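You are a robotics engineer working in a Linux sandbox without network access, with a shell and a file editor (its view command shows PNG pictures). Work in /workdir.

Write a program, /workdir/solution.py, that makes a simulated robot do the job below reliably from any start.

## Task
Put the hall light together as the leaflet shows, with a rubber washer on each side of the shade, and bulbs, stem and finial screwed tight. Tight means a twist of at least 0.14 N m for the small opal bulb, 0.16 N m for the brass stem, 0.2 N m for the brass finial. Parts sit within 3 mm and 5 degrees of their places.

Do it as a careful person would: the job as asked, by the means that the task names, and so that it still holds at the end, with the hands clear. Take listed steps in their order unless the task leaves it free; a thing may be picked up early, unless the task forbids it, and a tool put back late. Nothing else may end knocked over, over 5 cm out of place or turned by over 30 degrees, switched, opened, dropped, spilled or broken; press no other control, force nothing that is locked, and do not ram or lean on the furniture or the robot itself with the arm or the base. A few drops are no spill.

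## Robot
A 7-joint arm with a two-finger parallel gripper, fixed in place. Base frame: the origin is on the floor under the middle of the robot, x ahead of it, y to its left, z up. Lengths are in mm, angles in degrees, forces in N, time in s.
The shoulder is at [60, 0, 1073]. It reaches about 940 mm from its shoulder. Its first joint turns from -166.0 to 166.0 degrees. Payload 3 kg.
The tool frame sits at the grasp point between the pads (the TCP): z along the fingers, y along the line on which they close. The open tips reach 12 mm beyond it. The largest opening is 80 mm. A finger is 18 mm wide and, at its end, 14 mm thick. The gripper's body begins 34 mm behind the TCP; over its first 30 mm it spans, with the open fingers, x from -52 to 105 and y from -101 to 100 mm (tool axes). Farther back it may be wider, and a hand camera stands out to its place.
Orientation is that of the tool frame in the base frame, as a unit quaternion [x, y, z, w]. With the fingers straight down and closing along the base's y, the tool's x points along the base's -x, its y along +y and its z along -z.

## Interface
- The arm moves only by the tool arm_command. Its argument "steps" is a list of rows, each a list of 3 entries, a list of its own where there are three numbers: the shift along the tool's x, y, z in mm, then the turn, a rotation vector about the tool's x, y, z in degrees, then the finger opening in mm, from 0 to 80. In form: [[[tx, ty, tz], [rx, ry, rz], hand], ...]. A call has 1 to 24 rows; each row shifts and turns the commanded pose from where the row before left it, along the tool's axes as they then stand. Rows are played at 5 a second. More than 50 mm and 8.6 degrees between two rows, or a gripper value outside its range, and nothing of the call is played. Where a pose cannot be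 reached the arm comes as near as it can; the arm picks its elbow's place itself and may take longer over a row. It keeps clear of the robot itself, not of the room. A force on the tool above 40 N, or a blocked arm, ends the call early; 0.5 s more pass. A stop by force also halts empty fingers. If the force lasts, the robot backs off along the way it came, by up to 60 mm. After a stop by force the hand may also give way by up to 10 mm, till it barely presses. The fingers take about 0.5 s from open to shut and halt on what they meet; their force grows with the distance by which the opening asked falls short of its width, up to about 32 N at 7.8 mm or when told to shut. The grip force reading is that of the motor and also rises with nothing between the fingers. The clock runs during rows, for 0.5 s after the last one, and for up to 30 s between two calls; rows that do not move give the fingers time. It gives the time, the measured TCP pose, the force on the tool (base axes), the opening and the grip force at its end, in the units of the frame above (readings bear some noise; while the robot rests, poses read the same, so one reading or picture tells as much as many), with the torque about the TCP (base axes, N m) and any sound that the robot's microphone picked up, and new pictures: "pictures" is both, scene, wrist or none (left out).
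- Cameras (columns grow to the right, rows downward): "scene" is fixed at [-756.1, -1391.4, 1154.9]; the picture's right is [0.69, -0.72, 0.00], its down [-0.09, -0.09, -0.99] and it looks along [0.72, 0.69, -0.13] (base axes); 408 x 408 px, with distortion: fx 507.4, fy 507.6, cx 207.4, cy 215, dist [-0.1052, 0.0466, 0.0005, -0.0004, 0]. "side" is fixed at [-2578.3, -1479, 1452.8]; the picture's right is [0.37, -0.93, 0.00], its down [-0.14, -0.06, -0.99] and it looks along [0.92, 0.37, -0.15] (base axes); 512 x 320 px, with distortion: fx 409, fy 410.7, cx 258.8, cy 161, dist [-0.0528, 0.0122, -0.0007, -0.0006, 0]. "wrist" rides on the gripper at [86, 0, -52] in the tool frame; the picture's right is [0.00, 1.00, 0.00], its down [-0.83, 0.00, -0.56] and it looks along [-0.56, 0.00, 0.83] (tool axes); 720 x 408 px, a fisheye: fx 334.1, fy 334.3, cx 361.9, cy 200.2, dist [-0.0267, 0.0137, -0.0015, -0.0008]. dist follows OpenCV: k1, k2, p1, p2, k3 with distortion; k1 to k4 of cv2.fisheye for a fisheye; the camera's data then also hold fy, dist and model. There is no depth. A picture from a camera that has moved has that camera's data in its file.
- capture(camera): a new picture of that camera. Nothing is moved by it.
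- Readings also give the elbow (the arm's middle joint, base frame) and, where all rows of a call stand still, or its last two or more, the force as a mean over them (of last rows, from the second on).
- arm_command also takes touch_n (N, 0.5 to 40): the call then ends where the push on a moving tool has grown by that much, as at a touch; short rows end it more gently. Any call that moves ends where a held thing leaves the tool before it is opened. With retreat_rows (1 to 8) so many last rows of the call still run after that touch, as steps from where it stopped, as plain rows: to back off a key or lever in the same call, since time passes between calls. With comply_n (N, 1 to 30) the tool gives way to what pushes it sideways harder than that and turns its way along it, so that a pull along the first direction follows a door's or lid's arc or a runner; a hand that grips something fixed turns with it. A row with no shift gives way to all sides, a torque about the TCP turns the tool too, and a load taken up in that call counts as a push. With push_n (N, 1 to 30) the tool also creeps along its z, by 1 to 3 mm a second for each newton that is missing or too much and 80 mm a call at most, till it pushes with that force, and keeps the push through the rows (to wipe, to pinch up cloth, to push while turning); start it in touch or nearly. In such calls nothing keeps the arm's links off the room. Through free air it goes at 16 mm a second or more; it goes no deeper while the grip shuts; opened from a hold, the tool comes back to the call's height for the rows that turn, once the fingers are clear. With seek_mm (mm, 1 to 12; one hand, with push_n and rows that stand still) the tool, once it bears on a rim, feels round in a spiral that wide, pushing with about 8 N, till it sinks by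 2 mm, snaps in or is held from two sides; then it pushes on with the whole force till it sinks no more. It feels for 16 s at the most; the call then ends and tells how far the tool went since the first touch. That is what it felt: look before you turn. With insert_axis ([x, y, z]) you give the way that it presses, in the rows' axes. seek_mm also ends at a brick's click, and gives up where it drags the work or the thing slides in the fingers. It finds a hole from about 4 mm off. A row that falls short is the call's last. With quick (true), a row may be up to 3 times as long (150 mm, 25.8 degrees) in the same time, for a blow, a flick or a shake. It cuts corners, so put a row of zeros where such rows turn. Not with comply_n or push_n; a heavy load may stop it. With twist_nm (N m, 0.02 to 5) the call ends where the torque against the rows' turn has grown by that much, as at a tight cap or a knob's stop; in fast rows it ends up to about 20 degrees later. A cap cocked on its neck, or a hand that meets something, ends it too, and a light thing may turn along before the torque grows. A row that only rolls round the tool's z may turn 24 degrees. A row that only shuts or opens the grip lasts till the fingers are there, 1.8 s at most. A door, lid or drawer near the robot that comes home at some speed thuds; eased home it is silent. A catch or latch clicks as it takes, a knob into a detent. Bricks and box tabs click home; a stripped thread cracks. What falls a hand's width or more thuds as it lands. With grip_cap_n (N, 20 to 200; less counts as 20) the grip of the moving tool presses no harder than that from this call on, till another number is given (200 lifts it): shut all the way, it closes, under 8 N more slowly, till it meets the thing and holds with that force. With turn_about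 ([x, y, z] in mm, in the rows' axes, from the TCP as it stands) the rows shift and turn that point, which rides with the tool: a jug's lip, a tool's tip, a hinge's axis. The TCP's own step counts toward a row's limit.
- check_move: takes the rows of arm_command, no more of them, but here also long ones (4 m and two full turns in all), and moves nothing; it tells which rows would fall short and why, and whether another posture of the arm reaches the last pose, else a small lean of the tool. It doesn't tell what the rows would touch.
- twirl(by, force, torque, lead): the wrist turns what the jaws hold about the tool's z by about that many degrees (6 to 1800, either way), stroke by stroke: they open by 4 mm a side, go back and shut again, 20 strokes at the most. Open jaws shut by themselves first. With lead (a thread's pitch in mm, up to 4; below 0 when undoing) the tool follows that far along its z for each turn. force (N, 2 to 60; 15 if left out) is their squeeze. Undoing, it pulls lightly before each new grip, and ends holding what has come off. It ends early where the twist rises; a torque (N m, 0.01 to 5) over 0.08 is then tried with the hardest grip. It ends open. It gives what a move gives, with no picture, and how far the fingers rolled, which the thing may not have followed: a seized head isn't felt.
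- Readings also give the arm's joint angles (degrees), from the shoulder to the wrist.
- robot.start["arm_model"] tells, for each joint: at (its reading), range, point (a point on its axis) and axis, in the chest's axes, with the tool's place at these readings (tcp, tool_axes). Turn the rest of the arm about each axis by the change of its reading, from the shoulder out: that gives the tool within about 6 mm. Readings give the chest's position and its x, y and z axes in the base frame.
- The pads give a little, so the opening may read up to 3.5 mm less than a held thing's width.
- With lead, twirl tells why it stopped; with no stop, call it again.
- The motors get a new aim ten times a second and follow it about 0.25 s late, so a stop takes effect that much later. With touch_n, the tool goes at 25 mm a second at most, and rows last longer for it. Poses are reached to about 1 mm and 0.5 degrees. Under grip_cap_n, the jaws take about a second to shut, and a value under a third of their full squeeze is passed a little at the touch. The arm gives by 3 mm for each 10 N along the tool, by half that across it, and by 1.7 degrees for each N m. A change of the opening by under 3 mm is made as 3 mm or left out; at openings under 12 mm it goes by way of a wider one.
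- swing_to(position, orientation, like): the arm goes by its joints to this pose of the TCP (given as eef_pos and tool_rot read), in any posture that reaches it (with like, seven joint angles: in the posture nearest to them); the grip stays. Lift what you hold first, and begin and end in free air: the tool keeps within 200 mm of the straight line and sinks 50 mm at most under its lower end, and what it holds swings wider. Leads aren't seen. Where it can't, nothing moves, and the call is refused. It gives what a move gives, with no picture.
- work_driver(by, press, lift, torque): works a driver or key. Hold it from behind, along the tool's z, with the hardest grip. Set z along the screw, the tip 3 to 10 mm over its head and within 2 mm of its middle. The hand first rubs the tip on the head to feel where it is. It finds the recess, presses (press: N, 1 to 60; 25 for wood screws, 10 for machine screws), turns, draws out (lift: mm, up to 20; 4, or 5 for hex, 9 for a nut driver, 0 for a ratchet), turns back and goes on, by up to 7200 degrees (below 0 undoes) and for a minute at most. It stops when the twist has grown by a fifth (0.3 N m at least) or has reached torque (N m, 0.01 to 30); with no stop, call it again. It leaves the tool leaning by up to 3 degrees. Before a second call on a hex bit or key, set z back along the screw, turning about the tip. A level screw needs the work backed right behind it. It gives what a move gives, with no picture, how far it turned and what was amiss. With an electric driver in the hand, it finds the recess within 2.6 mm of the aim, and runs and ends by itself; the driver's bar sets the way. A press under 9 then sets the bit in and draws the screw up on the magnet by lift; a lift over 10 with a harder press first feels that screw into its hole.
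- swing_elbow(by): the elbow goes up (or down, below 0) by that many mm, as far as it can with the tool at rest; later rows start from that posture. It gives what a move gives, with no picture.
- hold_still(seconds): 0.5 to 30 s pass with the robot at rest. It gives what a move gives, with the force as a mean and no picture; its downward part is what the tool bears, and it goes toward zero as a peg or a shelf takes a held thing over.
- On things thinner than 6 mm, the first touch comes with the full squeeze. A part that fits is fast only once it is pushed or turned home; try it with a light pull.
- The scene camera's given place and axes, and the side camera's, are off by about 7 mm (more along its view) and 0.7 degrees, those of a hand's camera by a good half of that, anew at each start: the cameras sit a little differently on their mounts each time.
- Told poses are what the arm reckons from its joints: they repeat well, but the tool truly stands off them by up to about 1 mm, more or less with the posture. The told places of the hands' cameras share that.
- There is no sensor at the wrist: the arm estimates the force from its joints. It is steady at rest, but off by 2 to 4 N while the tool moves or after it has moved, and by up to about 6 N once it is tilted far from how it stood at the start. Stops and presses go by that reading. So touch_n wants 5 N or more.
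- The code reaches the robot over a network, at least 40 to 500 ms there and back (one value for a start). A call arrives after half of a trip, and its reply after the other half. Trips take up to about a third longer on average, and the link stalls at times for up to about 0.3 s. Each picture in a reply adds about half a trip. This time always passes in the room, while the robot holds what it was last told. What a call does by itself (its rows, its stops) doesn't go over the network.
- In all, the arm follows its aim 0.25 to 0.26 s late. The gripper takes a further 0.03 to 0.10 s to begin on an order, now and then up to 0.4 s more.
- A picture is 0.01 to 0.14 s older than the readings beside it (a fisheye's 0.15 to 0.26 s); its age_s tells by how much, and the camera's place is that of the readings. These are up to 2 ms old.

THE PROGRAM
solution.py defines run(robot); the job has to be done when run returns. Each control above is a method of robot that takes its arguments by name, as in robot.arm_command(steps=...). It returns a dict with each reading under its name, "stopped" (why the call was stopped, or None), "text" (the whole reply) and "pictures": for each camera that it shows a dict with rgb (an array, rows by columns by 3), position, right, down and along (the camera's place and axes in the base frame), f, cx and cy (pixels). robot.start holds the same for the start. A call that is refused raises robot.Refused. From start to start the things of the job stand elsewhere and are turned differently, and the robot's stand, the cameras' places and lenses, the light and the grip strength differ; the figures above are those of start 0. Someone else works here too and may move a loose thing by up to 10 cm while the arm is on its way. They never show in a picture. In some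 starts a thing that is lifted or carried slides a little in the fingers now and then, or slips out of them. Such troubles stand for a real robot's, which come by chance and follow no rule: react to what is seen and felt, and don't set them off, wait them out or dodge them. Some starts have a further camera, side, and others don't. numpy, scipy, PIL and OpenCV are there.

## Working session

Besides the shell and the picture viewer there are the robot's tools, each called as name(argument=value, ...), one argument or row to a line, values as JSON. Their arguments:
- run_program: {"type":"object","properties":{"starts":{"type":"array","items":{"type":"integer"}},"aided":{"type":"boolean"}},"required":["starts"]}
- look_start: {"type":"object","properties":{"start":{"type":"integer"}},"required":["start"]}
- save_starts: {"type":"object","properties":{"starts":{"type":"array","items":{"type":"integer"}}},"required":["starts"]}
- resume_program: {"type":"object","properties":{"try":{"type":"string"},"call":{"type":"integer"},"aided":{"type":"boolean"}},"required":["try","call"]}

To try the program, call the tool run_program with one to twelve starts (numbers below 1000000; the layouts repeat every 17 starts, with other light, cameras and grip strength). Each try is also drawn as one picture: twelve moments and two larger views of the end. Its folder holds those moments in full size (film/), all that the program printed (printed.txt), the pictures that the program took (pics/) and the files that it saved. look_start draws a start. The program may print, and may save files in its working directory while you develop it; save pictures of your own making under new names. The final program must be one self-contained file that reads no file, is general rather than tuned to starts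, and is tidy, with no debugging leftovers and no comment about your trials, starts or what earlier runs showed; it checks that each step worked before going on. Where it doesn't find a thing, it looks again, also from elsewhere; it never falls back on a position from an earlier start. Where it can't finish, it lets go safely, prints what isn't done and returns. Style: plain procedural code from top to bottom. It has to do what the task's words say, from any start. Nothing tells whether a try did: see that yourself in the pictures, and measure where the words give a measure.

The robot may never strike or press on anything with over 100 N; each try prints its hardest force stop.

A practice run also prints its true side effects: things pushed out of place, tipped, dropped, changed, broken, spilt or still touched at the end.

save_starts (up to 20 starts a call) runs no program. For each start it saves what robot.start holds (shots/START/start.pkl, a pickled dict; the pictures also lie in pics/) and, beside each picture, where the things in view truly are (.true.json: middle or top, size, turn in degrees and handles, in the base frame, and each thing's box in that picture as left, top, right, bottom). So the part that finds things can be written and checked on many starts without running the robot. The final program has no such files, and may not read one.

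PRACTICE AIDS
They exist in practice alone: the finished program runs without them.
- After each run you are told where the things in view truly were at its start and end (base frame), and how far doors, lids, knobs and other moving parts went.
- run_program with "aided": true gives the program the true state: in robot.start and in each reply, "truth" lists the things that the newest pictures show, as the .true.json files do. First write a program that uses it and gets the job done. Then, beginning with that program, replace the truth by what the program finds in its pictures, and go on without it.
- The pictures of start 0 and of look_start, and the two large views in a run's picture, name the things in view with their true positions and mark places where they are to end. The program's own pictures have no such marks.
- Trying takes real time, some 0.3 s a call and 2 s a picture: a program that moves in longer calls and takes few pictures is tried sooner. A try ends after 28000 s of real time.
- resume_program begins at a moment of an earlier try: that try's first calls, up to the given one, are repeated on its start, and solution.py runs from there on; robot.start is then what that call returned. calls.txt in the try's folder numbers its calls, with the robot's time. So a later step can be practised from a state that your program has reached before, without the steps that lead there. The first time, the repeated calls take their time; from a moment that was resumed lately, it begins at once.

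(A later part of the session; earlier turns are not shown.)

```bash
cd /workdir; cat src/10_base.py src/30_arm.py
```

```text
"""Assemble the hall light: bulbs, stem, washer, shade, washer, trim disc, finial.

All parts are bodies of revolution. A pose is a pair (foot, axis): the middle of the end that
finally points down, and the unit vector from there along the part. Lengths are in mm.
"""
from types import SimpleNamespace

import cv2
import numpy as np
from scipy.linalg import block_diag
from scipy.spatial.transform import Rotation

UP = np.array([0.0, 0.0, 1.0])

# colour: its class in pictures. likeness: how well pictures must match it to count as fitted. wobble: by how many
# degrees pictures may misjudge its axis. middle: the height of the middle of its bulk. rests: the slopes of its
# axis at rest. profile: its outline as (radius, height) from the foot.
PARTS = {
    "shade": dict(colour="white", likeness=0.45, wobble=3, middle=55, rests=(90,), profile=[
        (0, 0), (94.7, 0), (94.7, 48), (80, 54), (80, 90), (54, 95), (54, 103), (26, 106), (26, 118), (0, 118)]),
    "bulb": dict(colour="white", likeness=0.45, wobble=5, middle=56, rests=(13, 90), profile=[
        (0, 0), (5, 0), (12.3, 4.5), (12.3, 20), (13.2, 21), (14.4, 27), (17.3, 34), (20.8, 42), (23, 49),
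        (23.5, 56), (22.2, 64), (17.6, 72), (9.3, 77.8), (0, 79.8)]),
    "stem": dict(colour="brass", likeness=0.15, wobble=3, middle=102, rests=(6, 90), profile=[
        (0, 0), (3.8, 0), (4.9, 1.2), (4.9, 96), (14.8, 96), (14.8, 108), (4.9, 108), (4.9, 140.5), (3.5, 142),
        (0, 142)]),
    "disc": dict(colour="brass", likeness=0.35, wobble=10, middle=3.5, rests=(90, 45), profile=[
        (0, 0), (21.8, 0), (21.8, 7), (15, 9.7), (6, 11), (0, 11)]),
    "finial": dict(colour="brass", likeness=0.23, wobble=8, middle=6, rests=(90, -21), profile=[
        (0, 0), (13.3, 0), (13.3, 12), (9, 15.5), (5, 18), (5, 21), (7.3, 25), (4.8, 29.5), (0, 32)]),
    "washer": dict(colour="black", likeness=0.25, wobble=10, middle=2, rests=(90, 45), profile=[
        (0, 0), (15.9, 0), (15.9, 4), (0, 4)]),
    "pan": dict(colour="brass", middle=10, profile=[
        (0, 0), (114.3, 0), (115.6, 3), (115.6, 7.5), (112, 14), (104, 22.7), (0, 22.7)]),
}

# Ways to grip each part, the best first: at which height, how wide it is there, how far the fingers open
# for it, how far beyond the TCP it may be held, how far from square the fingers may close on it, and
# whether that grip is good for fitting the part or only for moving it. A leaning hand reaches a low part only
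# with the pads' lower corner, so far aside. On rubber the fingers shut only part of the way, so that it stays round.
GRIPS = {
    "shade": [dict(height=112, width=52, gape=66, depths=(7,), skew=0, fits=True)],
    "bulb": [dict(height=56, width=47, gape=58, depths=(1, 6), skew=15, fits=True),
             dict(height=56, width=47, gape=80, depths=(1, 9), skew=48, fits=False)],
    "stem": [dict(height=102, width=30, gape=41, depths=(3, 6, 9), skew=0, fits=True),
             dict(height=126, width=10, gape=24, depths=(4, 8), skew=0, fits=True),
             dict(height=72, width=10, gape=24, depths=(5, 9), skew=0, fits=False),
             dict(height=45, width=10, gape=24, depths=(5, 9), skew=0, fits=False),
             dict(height=20, width=10, gape=24, depths=(2, 5, 9), skew=0, fits=False)],
    "disc": [dict(height=3.5, width=44, gape=55, depths=(6, 8, 10), skew=0, fits=True),
             dict(height=3.5, width=44, gape=55, depths=(10, 11.3), skew=0, fits=False, aside=5.5)],
    "finial": [dict(height=6, width=27, gape=38, depths=(4, 7.5, 10), skew=0, fits=True),
               dict(height=6, width=27, gape=38, depths=(8, 10), skew=0, fits=False, aside=5)],
    "washer": [dict(height=2, width=32, gape=43, depths=(7, 9, 10.8), skew=0, fits=True, shut=27),
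               dict(height=2, width=32, gape=43, depths=(11, 11.8), skew=0, fits=False, shut=27, aside=6)],
}

# Parts that topple to rest may be let go aslant: the slopes of the axis, with what speaks against each.
TOPPLES = {"finial": {90: 0, 70: 0.4, 55: 1, 45: 2.5, -21: 9}, "disc": {90: 0, 60: 1, 40: 2, -25: 9},
           "washer": {90: 0, 60: 1}}

# The leaflet's steps. seat: where the foot ends, in the pan's frame. Heights of the foot over the seat: looks, where
# the held part is looked at; mouth, where it meets its hole or the stem; stand, where it is let go. For screwed
# parts, thread is the pitch, the torque that counts as tight (N m) and the TCP's height over the foot while turning.
STEPS = [
    dict(name="left bulb", kind="bulb", seat=(0, 45, 13.5), looks=(52,), mouth=34, stand=24.5,
         thread=(3.6, 0.14, 56)),
    dict(name="right bulb", kind="bulb", seat=(0, -45, 13.5), looks=(52,), mouth=34, stand=24.5,
         thread=(3.6, 0.14, 56)),
    dict(name="stem", kind="stem", seat=(0, 0, 10), looks=(100, 40), mouth=22, stand=14, thread=(1.0, 0.16, 111)),
    dict(name="lower washer", kind="washer", seat=(0, 0, 118), looks=(170,), mouth=152, stand=118, thread=None),
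    dict(name="shade", kind="shade", seat=(0, 0, 8), looks=(166,), mouth=38, stand=8, thread=None),
    dict(name="upper washer", kind="washer", seat=(0, 0, 126), looks=(170,), mouth=152, stand=126, thread=None),
    dict(name="trim disc", kind="disc", seat=(0, 0, 130), looks=(170,), mouth=152, stand=130, thread=None),
    dict(name="finial", kind="finial", seat=(0, 0, 141), looks=(170,), mouth=152, stand=146, thread=(1.0, 0.2, 14)),
]
SHADE_HOLE = 114
ATTEMPTS = 8

# The holes of the first three steps in the pan's frame: the middle of the mouth and its radius.
HOLES = [(np.array([0.0, 45.0, 34.0]), 13.2), (np.array([0.0, -45.0, 34.0]), 13.2), (np.array([0.0, 0.0, 22.0]), 5.1)]
LABEL = np.array([-55.0, 0.0, 4.0])
PLATE_RADIUS, PLATE_HEIGHT = 99, 5

# The board in the frame that the pan has at first: x away from the robot, y to the left.
BOARD_SPAN = ((-200, 140), (-420, 420))
BOARD_THICKNESS = 12

# Upright cylinders as (x, y, radius, height): the board's rings, tube and pegs, and what stands in the pan.
TUBE = (70, 185, 12, 35)
BOARD_POSTS = [(-130, 190, 21, 16), (-130, 275, 21, 16), TUBE, (70, 275, 12, 8), (70, 275, 4, 26),
               (-30, 190, 8, 8), (-30, 190, 4, 20), (-30, 260, 8, 8), (-30, 260, 4, 20)]
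PAN_POSTS = [(0, 0, 116, 12), (0, 0, 110, 23), (0, 0, PLATE_RADIUS, PLATE_HEIGHT),
             (0, 45, 19, 34), (0, -45, 19, 34), (0, 0, 10, 22)]

# The hand camera in the tool frame; the columns are its right, down and viewing directions.
CAMERA_AT = np.array([86.5, 0.0, -52.0])
CAMERA_AXES = np.array([[0, -0.8268, -0.5625], [1, 0, 0], [0, -0.5625, 0.8268]])
HAND_COLOUR = np.array([1.044, 0.994, 0.962])

# Boxes around the hand as (x, y, z) spans in the tool frame; the fingers' y counts from the pad's face.
HAND_BOXES = [((-24, 24), (-104, 104), (-60, -32)), ((-33, 33), (-104, 104), (-105, -60)),
              ((-54, -28), (-19, 19), (-84, -40)), ((25, 85), (-14, 14), (-102, -66)),
              ((76, 106), (-17, 17), (-88, -44)), ((106, 121), (-17, 17), (-88, -54)),
              ((-60, 60), (-60, 60), (-260, -105))]
FINGER_BOXES = [((-9, 9), (0, 14), (-8, 12)), ((-10, 10), (2, 22), (-18, -8)), ((-11, 11), (8, 32), (-40, -18))]

job = SimpleNamespace()


def begin(robot):
    """Set up what the job keeps track of."""
    job.robot = robot
    job.aim, job.hand = (np.zeros(3), np.eye(3)), 80.0  # the commanded pose and opening
    job.mount = np.zeros(6)  # how far the camera sits off its told place and axes
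    job.gains = np.ones(3)  # its white balance
    job.heights = None  # the map of obstacles
    job.fitted, job.loose, job.held = [], [], None  # the steps done, the parts that lie about, the one in the hand
    job.failed, job.decoys = [], []  # grasps that failed, spots that only looked like parts
    job.turned = 0.0  # by how many degrees the present part has been screwed in


# ---------------------------------------------------------------- geometry

def unit(v):
    v = np.asarray(v, float)
    return v / (np.linalg.norm(v, axis=-1, keepdims=True) + 1e-12)


def turn(rotvec):
    return Rotation.from_rotvec(rotvec, degrees=True).as_matrix()


def heading(azimuth, elevation=0.0):
    a, e = np.broadcast_arrays(np.radians(azimuth), np.radians(elevation))
    return np.stack([np.cos(a) * np.cos(e), np.sin(a) * np.cos(e), np.sin(e)], -1)


def azimuth_of(v):
    return np.degrees(np.arctan2(v[..., 1], v[..., 0]))


def angle_between(a, b):
    return np.degrees(np.arccos(np.clip(np.sum(unit(a) * unit(b), -1), -1, 1)))


def turn_onto(a, b):
    """The least rotation that takes direction a to direction b."""
    return turn(unit(np.cross(a, b) + [0, 1e-9, 0]) * angle_between(a, b)[..., None])


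def frame(z, x):
    """Axes with the given z, and with x as near to the given one as can be."""
    z = unit(z)
    x = unit(x - z * (z @ x))
    return np.column_stack([x, np.cross(z, x), z])


def frame_about(axis):
    return frame(axis, np.eye(3)[np.argmin(np.abs(axis))])


def radius_at(kind, height):
    r, h = np.array(PARTS[kind]["profile"], float).T
    return np.interp(height, h + 1e-4 * np.arange(len(h)), r, left=-1, right=-1)


def surface(kind, pose, step):
    """Points on a part, ring by ring, at most about one step apart."""
    foot, axis = pose
    profile = np.array(PARTS[kind]["profile"], float)
    rings = np.vstack([np.linspace(a, b, int(np.linalg.norm(b - a) / step) + 1, endpoint=False)
                       for a, b in zip(profile, profile[1:])] + [profile[-1]])
    count = max(16, int(2 * np.pi * profile[:, 0].max() / step))
    circle = heading(np.arange(count) * 360 / count) @ frame_about(axis).T
    return foot + rings[:, 1, None, None] * axis + rings[:, 0, None, None] * circle


def middle_of(kind, pose):
    return pose[0] + PARTS[kind]["middle"] * pose[1]


def in_tool(hand, pose):
    return (pose[0] - hand[0]) @ hand[1], pose[1] @ hand[1]


def in_room(hand, local):
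    return hand[0] + hand[1] @ local[0], hand[1] @ local[1]


def on_pan(spot):
    return job.pan + turn(job.pan_yaw * UP) @ spot


def placed(step, height):
    """The pose of a step's part over its seat, with the foot at this height."""
    return on_pan([*step["seat"][:2], height]), UP


def fitted_parts():
    return [(step["kind"], (on_pan(step["seat"]), UP)) for step in job.fitted]


def resting(kind, floor, axis):
    """The pose with this axis that touches a level floor and has its middle over the given spot."""
    foot = floor - PARTS[kind]["middle"] * axis * [1, 1, 0]
    r, h = np.array(PARTS[kind]["profile"], float).T
    return foot - UP * np.min(h * axis[2] - r * np.hypot(*axis[:2])), axis


# ---------------------------------------------------------------- the arm

SHOULDER = np.array([60.0, 0.0, 1073.0])
FINGERS_DOWN = np.diag([-1.0, 1.0, -1.0])


def tool_axes(lean, yaw):
    """Fingers down, turned by yaw about the vertical, then tipped by the level rotation vector lean."""
    return turn(lean) @ turn(np.multiply.outer(yaw, UP)) @ FINGERS_DOWN


def lean_and_yaw(tcp, rot):
    """The inverse of tool_axes, with the yaw on the branch that the last joint can reach."""
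    lean = unit(np.cross(-UP, rot[..., 2])) * angle_between(-UP, rot[..., 2])[..., None]
    yaw = azimuth_of(-(turn(-lean) @ rot)[..., 0])
    outward = azimuth_of(tcp - SHOULDER)
    return lean, outward + (yaw - outward + 135) % 360 - 135


def upright(tcp, roll):
    """Fingers down, with the camera rolled by that much from the robot's side of the hand."""
    return tool_axes(np.zeros(3), azimuth_of(tcp - SHOULDER) + roll)


def path_through(poses, mm=40.0, degrees=7.5):
    """The poses one row apart that lead from the first given pose through the others."""
    path = []
    for (tcp0, rot0), (tcp1, rot1) in zip(poses, poses[1:]):
        (lean0, yaw0), (lean1, yaw1) = lean_and_yaw(tcp0, rot0), lean_and_yaw(tcp1, rot1)
        swing = np.hypot(np.linalg.norm(lean1 - lean0), yaw1 - yaw0)
        count = int(np.ceil(max(np.linalg.norm(tcp1 - tcp0) / mm, swing / degrees, 1e-3)))
        for s in np.arange(1, count + 1) / count:
            path.append((tcp0 + s * (tcp1 - tcp0), tool_axes(lean0 + s * (lean1 - lean0), yaw0 + s * (yaw1 - yaw0))))
    return path


def rows_for(start, path):
    rows = []
    for (tcp0, rot0), (tcp1, rot1) in zip([start] + path, path):
        spin = Rotation.from_matrix(rot0.T @ rot1).as_rotvec(degrees=True)
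        rows.append([((tcp1 - tcp0) @ rot0).tolist(), spin.tolist(), float(job.hand)])
    return rows


def read(reply, stopped=False):
    """Keep a reply's readings, and let them draw job.aim, the estimate of the commanded pose, after them."""
    job.reply, job.opening = reply, reply["opening"]
    job.tcp = np.array(reply["eef_pos"], float)
    job.rot = Rotation.from_quat(reply["tool_rot"]).as_matrix()
    gap, spin = job.tcp - job.aim[0], Rotation.from_matrix(job.rot @ job.aim[1].T).as_rotvec(degrees=True)
    stopped = stopped or reply["stopped"] or np.linalg.norm(gap) > 8
    job.aim = (job.aim[0] + gap * (1 if stopped else 0.3), turn(spin * (1 if spin @ spin > 4 else 0.3)) @ job.aim[1])
    return not stopped


def move(*poses, mm=40.0, degrees=7.5, rest=0, **options):
    """Go through the poses, then stand for so many rows. Returns False where it was stopped or fell short."""
    path = path_through([job.aim, *poses], mm, degrees)
    path += (path or [job.aim])[-1:] * rest
    while path:
        batch, path = path[:24], path[24:]
        rows = rows_for(job.aim, batch)
        job.aim = batch[-1]
        if not read(job.robot.arm_command(steps=rows, **options)):
            return False
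    return True


def shift(offset, **options):
    return move((job.aim[0] + offset, job.aim[1]), **options)


def fingers(opening, **options):
    job.hand = min(opening, 80.0)
    move(rest=2, **options)


def look():
    """A picture from the hand camera; the arm must have come to rest."""
    reply = job.robot.capture(camera="wrist")
    return make_view(reply["pictures"]["wrist"], job.tcp, job.rot, job.opening)


def forward(joints):
    """Tool poses for rows of joint angles, with the joints' axes and a point on each."""
    model = job.robot.start["arm_model"]
    rot = np.tile(np.eye(3), (len(joints), 1, 1))
    origin = np.tile(np.array(job.robot.start["chest position"], float), (len(joints), 1))
    axes, points = [], []
    for i in range(7):
        axis, point = unit(model["axis"][i]), np.array(model["point"][i])
        spin, angle = np.cross(np.eye(3), axis), np.radians(joints[:, i, None, None] - model["at"][i])
        axes.append(rot @ axis)
        points.append(origin + rot @ point)
        rot = rot @ (np.eye(3) + np.sin(angle) * spin + (1 - np.cos(angle)) * (spin @ spin))
        origin = points[-1] - rot @ point
    tool = Rotation.from_matrix(np.array(model["tool_axes"]).T).as_matrix()
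    return origin + rot @ np.array(model["tcp"]), rot @ tool, np.stack(axes, 1), np.stack(points, 1)


def postures(poses):
    """Elbow-up joint angles for tool poses, and by how many mm each falls short."""
    tcp, rot = (np.array(column) for column in zip(*poses))
    joints = np.tile([0.0, 25.0, 0.0, 110.0, 0.0, 45.0, 0.0], (len(poses), 1))
    joints[:, 0] = azimuth_of(tcp - SHOULDER)
    joints[:, 6] = joints[:, 0] - lean_and_yaw(tcp, rot)[1]
    for _ in range(24):
        at, facing, axes, points = forward(joints)
        error = np.hstack([tcp - at, 100 * np.cross(facing, rot, axis=1).sum(2)])
        rates = np.concatenate([np.cross(axes, at[:, None] - points), 200 * axes], 2)
        rates[:, 2] = 0
        normal = rates @ rates.transpose(0, 2, 1) + 100 * np.eye(7)
        step = np.degrees(np.linalg.solve(normal, rates @ error[..., None])[..., 0])
        joints += step / np.maximum(1, np.abs(step).max(1, keepdims=True) / 20)
        joints[:, 3] = np.maximum(joints[:, 3], 27)
    return joints, np.linalg.norm(error, axis=1)


def strain(poses):
    """For each tool pose, 0 where the arm takes it with ease, 10 and more where it should not try."""
    joints, short = postures(poses)
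    elbow, twist, bend, roll = joints[:, 3:].T
    excess = np.array([(45 - elbow) / 10, (elbow - 160) / 4, (np.abs(twist) - 70) / 14, (14 - bend) / 6,
                       (roll - 70) / 10, (-175 - roll) / 8, (short - 1) / 0.5])
    return np.minimum(np.sum(np.maximum(excess, 0) ** 2, 0), 100)


def raise_elbow():
    """Twirling and long moves wind the elbow aside; lift the hand into free air and swing the elbow back up."""
    if abs(job.reply["joint angles"][2]) > 30:
        shift(70 * UP)
        tcp, rot = job.aim
        try:
            read(job.robot.swing_to(position=tcp.tolist(), orientation=Rotation.from_matrix(rot).as_quat().tolist(),
                                    like=postures([job.aim])[0][0].tolist()))
        except job.robot.Refused:
            read(job.robot.swing_elbow(by=100))
```

```bash
cd /workdir; cat src/60_plan.py
```

```text
# ---------------------------------------------------------------- planning

MAP_CORNER, MAP_STEP = np.array([-420.0, -720.0]), 2.0
MARGINS, MARGIN_COSTS = (2, 5, 9, 16), np.array([100, 3, 1.2, 0.5])


def map_obstacles(also=()):
    """Heights of all that stands on the bench, grown sideways by each of the margins."""
    flat = level_grid(np.arange(MAP_CORNER[0], 580, MAP_STEP), np.arange(MAP_CORNER[1], 720, MAP_STEP))
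    grid = job.board + flat @ job.board_axes.T
    height = floor_under(grid) - job.board[2]
    leaflet = np.minimum(1.5 * (flat[..., 0] - BOARD_SPAN[0][1] - 20), 270)
    height = np.where((leaflet > 0) & (abs(flat[..., 1]) < 320), leaflet, height)
    for x, y, radius, top in BOARD_POSTS:
        height = np.where(np.hypot(flat[..., 0] - x, flat[..., 1] - y) < radius, top, height)
    for x, y, radius, top in PAN_POSTS:
        height = np.where(np.linalg.norm((grid - on_pan([x, y, 0]))[..., :2], axis=2) < radius, top, height)
    for kind, pose in job.loose + fitted_parts() + list(also):
        points = on_board(surface(kind, pose, 1.3).reshape(-1, 3))
        cells = np.clip(np.round((points[:, :2] - MAP_CORNER) / MAP_STEP), 0, np.array(height.shape) - 1)
        np.maximum.at(height, tuple(cells.astype(int).T), points[:, 2])
    radius = np.linalg.norm(level_grid(*[np.arange(-8, 9) * MAP_STEP] * 2), axis=2)
    job.heights = np.dstack([cv2.dilate(height.astype(np.float32), np.uint8(radius <= margin)) for margin in MARGINS])


def box_points(box, step):
    spans = [np.linspace(low, high, int((high - low) / step) + 2) for low, high in box]
    points = np.stack(np.meshgrid(*spans), -1).reshape(-1, 3)
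    return points[(points[..., None] == np.array(box)).any((1, 2))]


def hand_points(opening):
    finger = np.vstack([box_points(box, 5) for box in FINGER_BOXES]) + [0, opening / 2, 0]
    body = [box_points(box, 14 if box[2][1] > -100 else 30) for box in HAND_BOXES]
    return np.vstack([finger, finger * [1, -1, 1], *body])


def headroom(poses, points):
    """For each tool pose and each margin, the least height of these tool points over the obstacles."""
    rooms = []
    for first in range(0, len(poses), 300):
        tcp, rot = (np.array(column) for column in zip(*poses[first:first + 300]))
        local = np.float32(points) @ np.float32(job.board_axes.T @ rot).transpose(0, 2, 1)
        local += on_board(tcp)[:, None]
        cells = np.clip((local[..., :2] - MAP_CORNER) / MAP_STEP + 0.5, 0, np.array(job.heights.shape[:2]) - 1)
        rooms.append(np.min(local[..., 2:] - job.heights[tuple(np.moveaxis(cells.astype(int), 2, 0))], axis=1))
    return np.vstack(rooms)


def awkwardness(poses, opening):
    """What speaks against coming down from above to these poses: the arm's strain and the lack of room."""
    cost = np.maximum(strain(poses), strain([(tcp + 60 * UP, rot) for tcp, rot in poses]))
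    easy = np.flatnonzero(cost < 12)
    if len(easy):
        cost[easy] += (headroom([poses[i] for i in easy], hand_points(opening)) < 0.6) @ MARGIN_COSTS
    cost[cost >= 12] += 20
    return cost


def pinched(points, opening):
    """Whether any of each row of tool points lies inside the hand or the fingers."""
    x, y, z = np.moveaxis(points, -1, 0)
    boxes = HAND_BOXES + [(a, np.add(b, opening / 2 + 2.5), c) for a, b, c in FINGER_BOXES]
    return np.any([(a[0] < x) & (x < a[1]) & (b[0] < abs(y)) & (abs(y) < b[1]) & (c[0] < z) & (z < c[1])
                   for a, b, c in boxes], axis=(0, 2))


def grasps(kind, pose, grip):
    """Tool poses that take the part in this grip, with what each costs by itself."""
    axis, centre = pose[1], pose[0] + grip["height"] * pose[1]
    banks = (0,) if abs(axis[2]) > 0.9 else (-20, -10, 0, 10, 20)
    yaw, pitch, bank = (a.ravel() for a in np.meshgrid(np.arange(0, 360, 10.0), np.arange(-45, 51, 5.0), banks))
    rot = tool_axes(np.zeros(3), yaw) @ turn(np.outer(pitch, [0, 1, 0])) @ turn(np.outer(bank, [1, 0, 0]))
    skew = 90 - angle_between(rot[..., 1], axis)
    rot = turn(unit(np.cross(axis, rot[..., 1])) * np.clip(skew, -5, 5)[:, None]) @ rot
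    skew = np.maximum(np.abs(skew) - 5, 0)
    cost = 0.05 * skew + 0.05 * np.abs(bank) + (pitch / 45) ** 2
    keep = skew <= (grip["skew"] if axis[2] < 0.9 else 0)
    rot, cost = rot[keep], cost[keep]
    solid = np.float32(surface(kind, pose, 10 if kind == "shade" else 4).reshape(-1, 3) - centre) @ np.float32(rot)
    poses, costs = [], []
    for rank, depth in enumerate(grip["depths"]):
        holds = depth * UP - np.outer(np.sign(rot[:, 2, 0]), [grip.get("aside", 0), 0, 0])
        keep = ~pinched(solid + np.float32(holds[:, None]), grip["gape"] if grip["skew"] else grip["width"])
        poses += [(centre - axes @ hold, axes) for axes, hold in zip(rot[keep], holds[keep])]
        costs += list(0.4 * rank + cost[keep])
    return poses, np.array(costs)


def attitudes(local, slope, step=10):
    """Tool axes, all the way round the vertical, that give the held part's axis this slope."""
    axis = FINGERS_DOWN @ local[1]
    tip = turn_onto(axis, heading(azimuth_of(axis), slope))
    return turn(np.outer(np.arange(0, 360, step), UP)) @ tip @ FINGERS_DOWN


def tilt_of(rot):
    return angle_between(rot[:, 2], -UP)


def fall(kind, local, rot):
    """From how high the held part has to be let go with these tool axes, for the hand to stay off the board."""
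    body = np.vstack([box_corners(*box) for box in HAND_BOXES])
    return max(np.min(surface(kind, local, 10) @ rot[2]) - np.min(body @ rot[2]) + 6, 0)


def layings(kind, local):
    """The slopes at which the held part may be let go, each with its fall and its cost."""
    for slope, extra in TOPPLES.get(kind, {PARTS[kind]["rests"][0]: 0}).items():
        rot = attitudes(local, slope, 360)[0]
        height = fall(kind, local, rot)
        yield slope, height, extra + height / 8 + (tilt_of(rot) / 30) ** 2


def plan_seating(step, local, gape):
    """The best tool axes with which to bring the held part to its place, and their cost."""
    foot = placed(step, max(step["mouth"] - 8, step["stand"]))[0]
    poses = [(foot - rot @ local[0], rot) for rot in attitudes(local, 90)]
    cost = awkwardness(poses, gape) + (tilt_of(poses[0][1]) / 50) ** 3
    cost = cost + 0.1 * np.minimum(np.roll(cost, 1) + np.roll(cost, -1), 10)
    return poses[cost.argmin()][1], cost.min()


def plan_grasp(step, pose):
    """The tool pose and the grip for picking a part up, and whether it can go to its place like that."""
    kind, options = step["kind"], []
    for rank, grip in enumerate(GRIPS[kind]):
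        hands, costs = grasps(kind, pose, grip)
        if hands and rank * 1.5 < min((option[0] for option in options), default=99) + 2:
            costs += awkwardness(hands, grip["gape"]) + rank * 1.5
            for tcp, rot in job.failed:
                costs += [2 * (np.linalg.norm(tcp - at) < 30 and np.trace(rot.T @ axes) > 2.8) for at, axes in hands]
            options += [(cost, hand, grip) for cost, hand in zip(costs, hands) if cost < 20]
    if not options:
        raise RuntimeError(f"there is no way to grip the {kind} where it is")
    best, plan, seating = np.inf, None, {}
    for cost, hand, grip in sorted(options, key=lambda option: option[0]):
        if cost > best:
            break
        local = in_tool(hand, pose)
        key = (grip["height"], grip["fits"], *np.round(local[1] * 14))
        if key not in seating:
            laying = min(cost for _, _, cost in layings(kind, local))
            seating[key] = (plan_seating(step, local, grip["gape"])[1] if grip["fits"] else np.inf, laying + 6)
        if cost + min(seating[key]) < best:
            best, plan = cost + min(seating[key]), (hand, grip, seating[key][0] <= seating[key][1])
    return plan


def plan_laying(kind, local, gape):
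    """A tool pose that lays the held part on a free spot, from where it is easy to take again."""
    spots = level_grid(np.arange(-160, 101, 26), np.arange(-360, 361, 30)).reshape(-1, 3)
    spots = job.board + spots @ job.board_axes.T
    solid = surface(kind, local, 10).reshape(-1, 3)
    hands, retakes, costs = [], [], []
    for slope, height, extra in layings(kind, local):
        for rot in attitudes(local, slope, 20):
            axis = rot @ local[1]
            offset = resting(kind, np.zeros(3), axis)[0] - rot @ local[0]
            poses = [(spot + offset, rot) for spot in spots]
            outline_of = (spots + offset)[:, None] + 1.2 * solid @ rot.T
            free = np.all(floor_under(outline_of) == job.board[2], axis=1) & (headroom(poses, solid)[:, -1] > -1)
            for tcp in (spots + offset)[free]:
                middle = middle_of(kind, in_room((tcp, rot), local))
                lying = frame(heading(azimuth_of(-axis), -52), -axis * [1, 1, 0])
                hands.append((tcp + (height + 4) * UP, rot))
                retakes.append((middle + 7 * UP, upright(middle, 45) if slope > 20 else lying))
                costs.append(extra + np.linalg.norm(middle - job.tcp) / 600 + abs(on_board(middle)[0] + 60) / 200)
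    if not hands:
        raise RuntimeError(f"there is no free spot for the {kind}")
    costs = costs + awkwardness(hands, gape) + np.minimum(awkwardness(retakes, GRIPS[kind][0]["gape"]), 12)
    tcp, rot = hands[costs.argmin()]
    return tcp - 4 * UP, rot


def plan_views(target, count):
    """Tool poses that show a spot from near by and from different sides."""
    poses = [watching(target, upright(target, roll) @ turn([0, pitch, 0]), height)
             for roll in range(-60, 171, 23) for pitch in (-15, 0, 20, 35) for height in (70, 100, 140, 190)]
    sights = np.array([tcp + rot @ CAMERA_AT - target for tcp, rot in poses])
    cost = strain(poses) + np.maximum(20 - headroom(poses, hand_points(80))[:, -1], 0)
    cost += np.linalg.norm(sights, axis=1) / 80 + [tilt_of(rot) / 60 for _, rot in poses]
    cost += [Rotation.from_matrix(job.rot.T @ rot).magnitude() / 8 for _, rot in poses]
    chosen = []
    for _ in range(count):
        chosen.append(cost.argmin())
        cost += 4 * ramp(angle_between(sights, sights[chosen[-1]]), 50, 10)
    return [poses[i] for i in chosen]


def plan_route(goal):
    """The lowest way to the goal that goes up, over everything in between, and down again."""
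    points = np.vstack([hand_points(job.opening), hand_points(max(job.opening, job.hand))])
    if job.held:
        points = np.vstack([points, surface(job.held.kind, job.held.local, 8).reshape(-1, 3)])
    best, route = np.inf, None
    for lift in range(30, 351, 20):
        ends = [(np.append(tcp[:2], max(tcp[2], job.board[2] + lift)), rot) for tcp, rot in (job.aim, goal)]
        level = tool_axes(np.zeros(3), np.mean([lean_and_yaw(*end)[1] for end in ends]))
        for extra, way in enumerate((ends, [ends[0], ((ends[0][0] + ends[1][0]) / 2, level), ends[1]])):
            path = path_through(way, 10, 4)
            short = np.maximum(14 - headroom(path, points)[:-1, -1], 0).max(initial=0)
            cost = short + 0.5 * extra + lift / 100 + 0.3 * strain(path).max()
            if cost < best:
                best, route = cost, way
        if best < lift / 100 + 0.2:
            break
    return route + [goal]
```

```bash
cd /workdir; cat src/70_work.py
```

```text
# ---------------------------------------------------------------- taking a part

FURTHER_STATIONS = ((-150, 330, 60), (-120, 0, -30), (-200, -330, -30), (60, 250, 150), (30, -150, 150))


def survey(needed):
    """Find all the parts that are still loose. If one is missing, look from further places and into the pan."""
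    map_obstacles()
    views = overview()
    for last in (False, True):
        job.loose = []
        prepare(views, [("pan", (job.pan, UP))] + fitted_parts(), inside=last)
        for kind in GRIPS:
            wanted = sum(step["kind"] == kind for step in STEPS[len(job.fitted):])
            if wanted:
                job.loose += [(kind, pose) for pose in find_parts(kind, views, wanted, None, last and kind == needed)]
        if last or len(job.loose) + len(job.fitted) == len(STEPS):
            break
        views += overview(FURTHER_STATIONS)


def close_views(target):
    raise_elbow()
    job.hand = 80.0
    return [look_from(pose) for pose in plan_views(target, 2)]


def side_up(pose, views):
    """A disc's outline looks alike from both sides, but the mouth of its hole lies higher on the domed one."""
    def contrast(pose, height):
        rings = [pose[0] + height * pose[1] + radius * heading(np.arange(0, 360, 10)) @ frame_about(pose[1]).T
                 for radius in (4.3, 6.7)]
        darks = np.array([sample(view["dark"], project(view, np.array(rings))) for view in views])
        return np.mean(np.clip(darks[:, 0] - darks[:, 1], 0, 1))

    domed, flat = sorted([pose, (pose[0] + 7 * pose[1], -pose[1])], key=lambda pose: -pose[1][2])
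    return flat if contrast(flat, 0.5) > contrast(domed, 11) else domed


def levelled(kind, pose):
    """A part whose axis looks nearly plumb has it plumb, and stands on the floor if it is that low."""
    axis = np.sign(pose[1][2]) * UP
    if angle_between(pose[1], axis) > 1.7 * PARTS[kind]["wobble"]:
        return pose
    foot = middle_of(kind, pose) - PARTS[kind]["middle"] * axis
    standing = resting(kind, np.append(foot[:2], floor_under(foot)), axis)
    return standing if -5 < foot[2] - standing[0][2] < 3 else (foot, axis)


def locate(kind):
    """Take a loose part of this kind off the list and look at it from near by: its pose and the pictures."""
    for again in (False, True):
        if again:
            survey(kind)
        places = [middle_of(*thing) for thing in job.loose]
        failures = [sum(np.linalg.norm(tcp - place) < 60 for tcp, _ in job.failed) for place in places]
        for thing in [job.loose[i] for i in np.argsort(failures, kind="stable") if job.loose[i][0] == kind]:
            map_obstacles()
            views = close_views(middle_of(*thing))
            job.loose = [other for other in job.loose if other is not thing]
            prepare(views, fitted_parts() + job.loose, inside=in_pan(middle_of(*thing)))
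            found = find_parts(kind, views, 1, thing[1])
            if found:
                return levelled(kind, side_up(found[0], views) if kind == "disc" else found[0]), views
            job.decoys.append(middle_of(*thing))
    raise RuntimeError(f"the {kind} is nowhere to be seen")


def lower(gap, force):
    """Move by the gap, first sideways, then gently down. Returns True at a touch."""
    tcp, rot = job.aim
    return not move((tcp + gap * [1, 1, 0], rot), (tcp + gap, rot), mm=3, touch_n=force)


def hand_now():
    return job.tcp, job.rot


def pick(step):
    """Take the step's part. Returns whether it can go to its place in that grip."""
    kind = step["kind"]
    pose, views = locate(kind)
    map_obstacles()
    # Until the part is in the hand, its place, and then its grasp, count as failed, so that the next try differs.
    job.failed.append((middle_of(kind, pose), np.zeros((3, 3))))
    hand, grip, fits = plan_grasp(step, pose)
    job.failed[-1] = hand
    map_obstacles([(kind, pose)])
    job.hand = grip["gape"]
    view = look_from((hand[0] + 45 * UP, hand[1]))
    prepare([view], [])
    closer, _ = fit_part(kind, pose, views + [view], lean=5, reaches=(5, 3, 2.5, 2))
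    if evidence(kind, closer, [view]) < 0.25 or fit_part(kind, closer, [view], np.eye(3), 1, (3, 2))[1] < 0.25:
        raise RuntimeError(f"the {kind} is no longer where it was")
    closer = levelled(kind, closer)
    goal = hand[0] + closer[0] - pose[0] + grip["height"] * (closer[1] - pose[1])
    lower(goal - job.tcp, 8)
    if job.tcp[2] > goal[2] + 3:
        raise RuntimeError(f"the hand met something on its way down to the {kind}")
    fingers(grip.get("shut", 0))
    if job.opening < max(grip["width"] - 5, job.hand + 0.5) or (grip["fits"] and job.opening > grip["width"] + 2):
        raise RuntimeError(f"the fingers did not close on the {kind} as they should")
    job.failed.pop()
    foot, axis = in_tool(hand_now(), closer)
    centre = (foot + grip["height"] * axis) * [1, 0, 1]
    axis = axis if grip["skew"] else unit(axis * [1, 0, 1])
    job.held = SimpleNamespace(kind=kind, grip=grip, local=(centre - grip["height"] * axis, axis), bias=0.0)
    map_obstacles()
    return fits


def holding():
    return job.held is not None and job.opening > job.hand + 0.5


def slid_away(view):
    """Whether the held bulb's outline fits best far from where it was gripped."""
    foot, axis = in_room(hand_now(), job.held.local)
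    starts = [foot, *(foot + 9 * heading(0, np.arange(0, 181, 45)) @ job.rot.T)]
    fits = [fit_part("bulb", (start, axis), [view], job.rot * [6, 0.1, 6], 1, (14, 9, 6, 4, 2, 2), 0.4)
            for start in starts]
    return np.linalg.norm(max(fits, key=lambda fit: fit[1])[0][0] - foot) > 7


def sight_held(view):
    """How far along its axis the picture shows the held part from where it is thought to be, and its axis.

    One picture doesn't tell distance, so the part is taken to slide along its axis, and to tip only if its foot shows.
    """
    kind, height, (foot, axis) = job.held.kind, job.held.grip["height"], in_room(hand_now(), job.held.local)
    shows = sample(view["clear"], project(view, foot[None]))[0] > 0.9 and not hidden(view, foot[None], kind)[0]
    slack = frame(axis, job.rot[:, 1]) * [0.1, 0.15, 3]
    lean = 15 if kind in ("washer", "disc") else 3 if shows else 0.3
    near, far = (fit_part(kind, (foot, axis), [view], slack, lean, reaches, 0.4, height)
                 for reaches in ((5, 3, 2, 2), (24, 16, 10, 6, 4, 2, 2)))
    seen, quality = far if far[1] > near[1] + 0.05 else near
    # A poor match may also be due to a bulb being white on white, or to the fingers hiding a stem's outline.
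    if kind == "bulb":
        shifted = quality < 0.42 and slid_away(view)
    else:
        shifted = quality < 0.2 and kind != "stem"
    if shifted:
        raise RuntimeError(f"the {kind} has shifted in the fingers")
    if quality < 0.35:
        return job.held.bias, job.held.local[1]
    return (seen[0] + height * seen[1] - foot) @ axis - height, seen[1] @ job.rot


def follow_held(view):
    """Allow for how far the held part has slid or tipped in the fingers."""
    held = job.held
    if not holding() or job.opening < held.grip["width"] - 8:
        raise RuntimeError(f"the {held.kind} has slipped in the fingers")
    (foot, axis), (slide, seen) = held.local, sight_held(view)
    if abs(slide - held.bias) > 1.5:
        foot = foot + (slide - held.bias) * axis
    tip = angle_between(axis, seen)
    if tip > PARTS[held.kind]["wobble"]:
        foot, axis = foot + held.grip["height"] * (axis - seen), seen
    held.local = foot, axis
    if tip > 12:
        raise RuntimeError(f"the {held.kind} has tipped in the fingers")


def let_go():
    gape = max(job.held.grip["gape"], job.opening + 8) if job.held else job.opening + 8
    job.held = None
    fingers(gape)
    shift(45 * UP, mm=15)


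def lay_down():
    """Put the held part on a free spot of the board."""
    kind = job.held.kind
    map_obstacles()
    tcp, rot = plan_laying(kind, job.held.local, job.held.grip["gape"])
    travel((tcp + 35 * UP, rot))
    lower(tcp - 4 * UP - job.tcp, 6)
    pose = in_room(hand_now(), job.held.local)
    if pose[1][2] > 0.35:
        pose = np.append(pose[0][:2], job.board[2]), UP
    let_go()
    job.loose.insert(0, (kind, pose))


def turn_over():
    """Sweep the held disc's lower edge over the board's tube, so that it swivels in the fingers till its dome is up."""
    held, (a, b, _, top) = job.held, TUBE
    middle = middle_of(held.kind, held.local)
    rots = attitudes(held.local, -25)
    ways = heading(azimuth_of(rots @ held.local[1]))
    over = job.board + job.board_axes @ [a, b, top + 12] - rots @ middle
    sweep = [list(zip(over + along * ways, rots)) for along in (38, 0, -30)]
    best = np.argmin(sum(awkwardness(poses, job.opening) for poses in sweep))
    travel(sweep[0][best])
    move(sweep[-1][best], mm=4, touch_n=25)
    axis = heading(azimuth_of(ways[best]), 60) @ job.rot
    held.local = middle - PARTS[held.kind]["middle"] * axis, axis


def fetch(step):
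    """Get the step's part into the hand, laying it down for a better grip where that is needed."""
    for _ in range(3):
        if pick(step):
            return
        if job.held.kind == "disc" and in_room(hand_now(), job.held.local)[1][2] < -0.3:
            turn_over()
        lay_down()
    raise RuntimeError(f"no grip on the {step['kind']} is good for fitting it")


# ---------------------------------------------------------------- fitting a part

# Offsets to try, along and across the pads, until a part sinks into place: a honeycomb from its middle outward.
OFFSETS = [(0, 0, 0)] + sorted([(1.7 * (i + j / 2), 1.5 * j, 0) for i in range(-4, 5) for j in range(-2, 3)],
                               key=lambda offset: np.hypot(offset[0], 1.5 * offset[1]))[:25]


def seat(step):
    """Bring the held part over its place, lower it until it stands there, and let it go."""
    held, mouth, stand = job.held, step["mouth"], step["stand"]
    hole = SHADE_HOLE if held.kind == "shade" else 0

    def gap_to(height):
        foot, axis = in_room(hand_now(), held.local)
        return placed(step, height + hole)[0] - foot - hole * axis

    def back_off():
        shift((max(gap_to(mouth)[2], 0) + 6) * UP, mm=5, rest=2)
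        return look()

    rot, _ = plan_seating(step, held.local, held.grip["gape"])
    for height in step["looks"]:
        view = look_from((placed(step, height)[0] - rot @ held.local[0], rot))
        follow_held(view)
    if not track_pan([view], len(job.fitted), 1.5):
        raise RuntimeError("the pan is no longer where it was")
    pads = frame(UP, np.cross(rot[:, 1], UP))
    if held.kind == "finial":
        # It sinks by little only, so first feel, beside its hole, how deep it sits in the fingers.
        if lower(gap_to(mouth - 6) + 6 * pads[:, 1], 6):
            held.local = held.local[0] + gap_to(mouth)[2] * held.local[1], held.local[1]
        held.bias, _ = sight_held(back_off())
    for offset in OFFSETS @ pads.T:
        axis = job.rot @ held.local[1]
        if angle_between(axis, UP) > 2:
            move((job.aim[0], turn_onto(axis, UP) @ job.aim[1]), degrees=2, touch_n=8)
        touched = lower(gap_to(mouth + 3) + offset, 6) or lower(gap_to(stand - 6) + offset, 6)
        if touched and holding() and -gap_to(stand)[2] < min((mouth - stand - 1) / 2, 9):
            job.turned = 0.0
            return let_go()
        follow_held(back_off())
    raise RuntimeError(f"the {step['name']} does not go into its place")


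def seen_at(step, views, height):
    """The height of the step's part if the pictures show it over its seat, else None."""
    kind, expected = step["kind"], placed(step, height)
    pose, quality = fit_part(kind, expected, views, np.diag([2, 2, 6]), 3, (14, 9, 6, 4, 2, 2), 0.4)
    aside = np.linalg.norm((middle_of(kind, pose) - middle_of(kind, expected))[:2])
    if aside < 8 and quality * evidence(kind, pose, views) > PARTS[kind]["likeness"]:
        return pose[0][2] - job.pan[2]
    return None


def inspect(step, tight=False):
    """Look at the step's place from two sides and follow the pan. Returns whether the part is there.

    A part that has just been screwed tight has proved by its turns and its torque that it is.
    """
    for again in (False, True):
        if again:
            find_pan_again()
        map_obstacles([(step["kind"], placed(step, step["mouth"]))])
        views = close_views(middle_of(step["kind"], placed(step, step["seat"][2])))
        height = step["seat"][2] if tight else seen_at(step, views, step["seat"][2])
        if height is not None:
            for view in views:
                view["things"].append((step["kind"], placed(step, height)))
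        if track_pan(views, len(job.fitted) + (height is not None), 10):
            return height is not None
    raise RuntimeError("the pan can't be made out")


def twirl(by, torque, lead):
    """Turn what is between the fingers. Returns whether the torque was reached."""
    read(job.robot.twirl(by=by, force=15, torque=torque, lead=lead), stopped=True)
    job.hand = round(job.opening)
    job.turned += np.sign(by) * abs(job.reply["fingers rolled"])
    return "torque asked" in job.reply["text"]


def reach_over(step, height):
    """Hover over a standing part, ready to turn it. Returns the TCP's place for that and a picture."""
    kind, tcp = step["kind"], placed(step, height + step["thread"][2])[0]
    rolls = np.arange(0, 151, 15)
    hands = [(tcp, upright(tcp, roll)) for roll in rolls]
    map_obstacles()
    rot = hands[np.argmin(awkwardness(hands, GRIPS[kind][0]["gape"]) + abs(rolls - 90) / 60)][1]
    map_obstacles([(kind, placed(step, height))])
    job.hand = GRIPS[kind][0]["gape"] + 6
    return tcp, look_from((tcp + 50 * UP, rot))


def screw(step):
    """Take the standing part from above and turn it until it is tight."""
    pitch, torque, _ = step["thread"]
    needed = (step["stand"] - step["seat"][2]) / pitch * 360
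    height = np.interp(job.turned, [0, needed], [step["stand"], step["seat"][2]])
    tcp, view = reach_over(step, height)
    if seen_at(step, [view], height) is None:
        if not inspect(step):
            raise RuntimeError(f"the {step['name']} did not stay in its place")
        tcp, _ = reach_over(step, height)
    lower(tcp - job.tcp, 8)
    if job.tcp[2] > tcp[2] + 3:
        raise RuntimeError(f"the hand met something on its way down to the {step['name']}")
    for _ in range(6):
        tight = twirl(np.clip(1.35 * needed - job.turned, 360, 1080), torque + 0.14, pitch)
        if tight or job.turned > 1.5 * needed:
            break
    if tight and job.turned < 0.65 * needed:
        twirl(-job.turned - 120, torque + 0.5, -pitch)
        job.turned = 0.0
        raise RuntimeError(f"the {step['name']} ran tight too early")
    # The fingers may slip round a tight part before the full torque is reached.
    if not (tight or twirl(360, 1.2 * torque, pitch)):
        raise RuntimeError(f"the {step['name']} turns without getting tight")
    shift(60 * UP, mm=15)


def recover():
    """After a mishap, empty the hand and get it clear."""
    if holding():
        lay_down()
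    else:
        let_go()


def fit_step(step):
    """Do one step of the leaflet, with several tries."""
    for attempt in range(ATTEMPTS):
        try:
            if attempt:
                recover()
            if not attempt or not inspect(step):
                if attempt:
                    survey(step["kind"])
                fetch(step)
                seat(step)
            if step["thread"]:
                screw(step)
            if not inspect(step, tight=bool(step["thread"])):
                raise RuntimeError(f"the {step['name']} does not sit in its place")
            return
        except (RuntimeError, job.robot.Refused) as trouble:
            print(f"{step['name']}: {trouble}")
    raise RuntimeError(f"the {step['name']} could not be fitted")


def run(robot):
    begin(robot)
    read(robot.start)
    try:
        find_pan()
        survey(STEPS[0]["kind"])
        for step in STEPS:
            fit_step(step)
            job.fitted.append(step)
            print(f"{step['name']}: done")
    except (RuntimeError, robot.Refused) as trouble:
        print(f"Stopped: {trouble}. Not done: {', '.join(step['name'] for step in STEPS[len(job.fitted):])}.")
        try:
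            recover()
        except (RuntimeError, robot.Refused):
            lower(-300 * UP, 6)
            let_go()
    shift(60 * UP)
```

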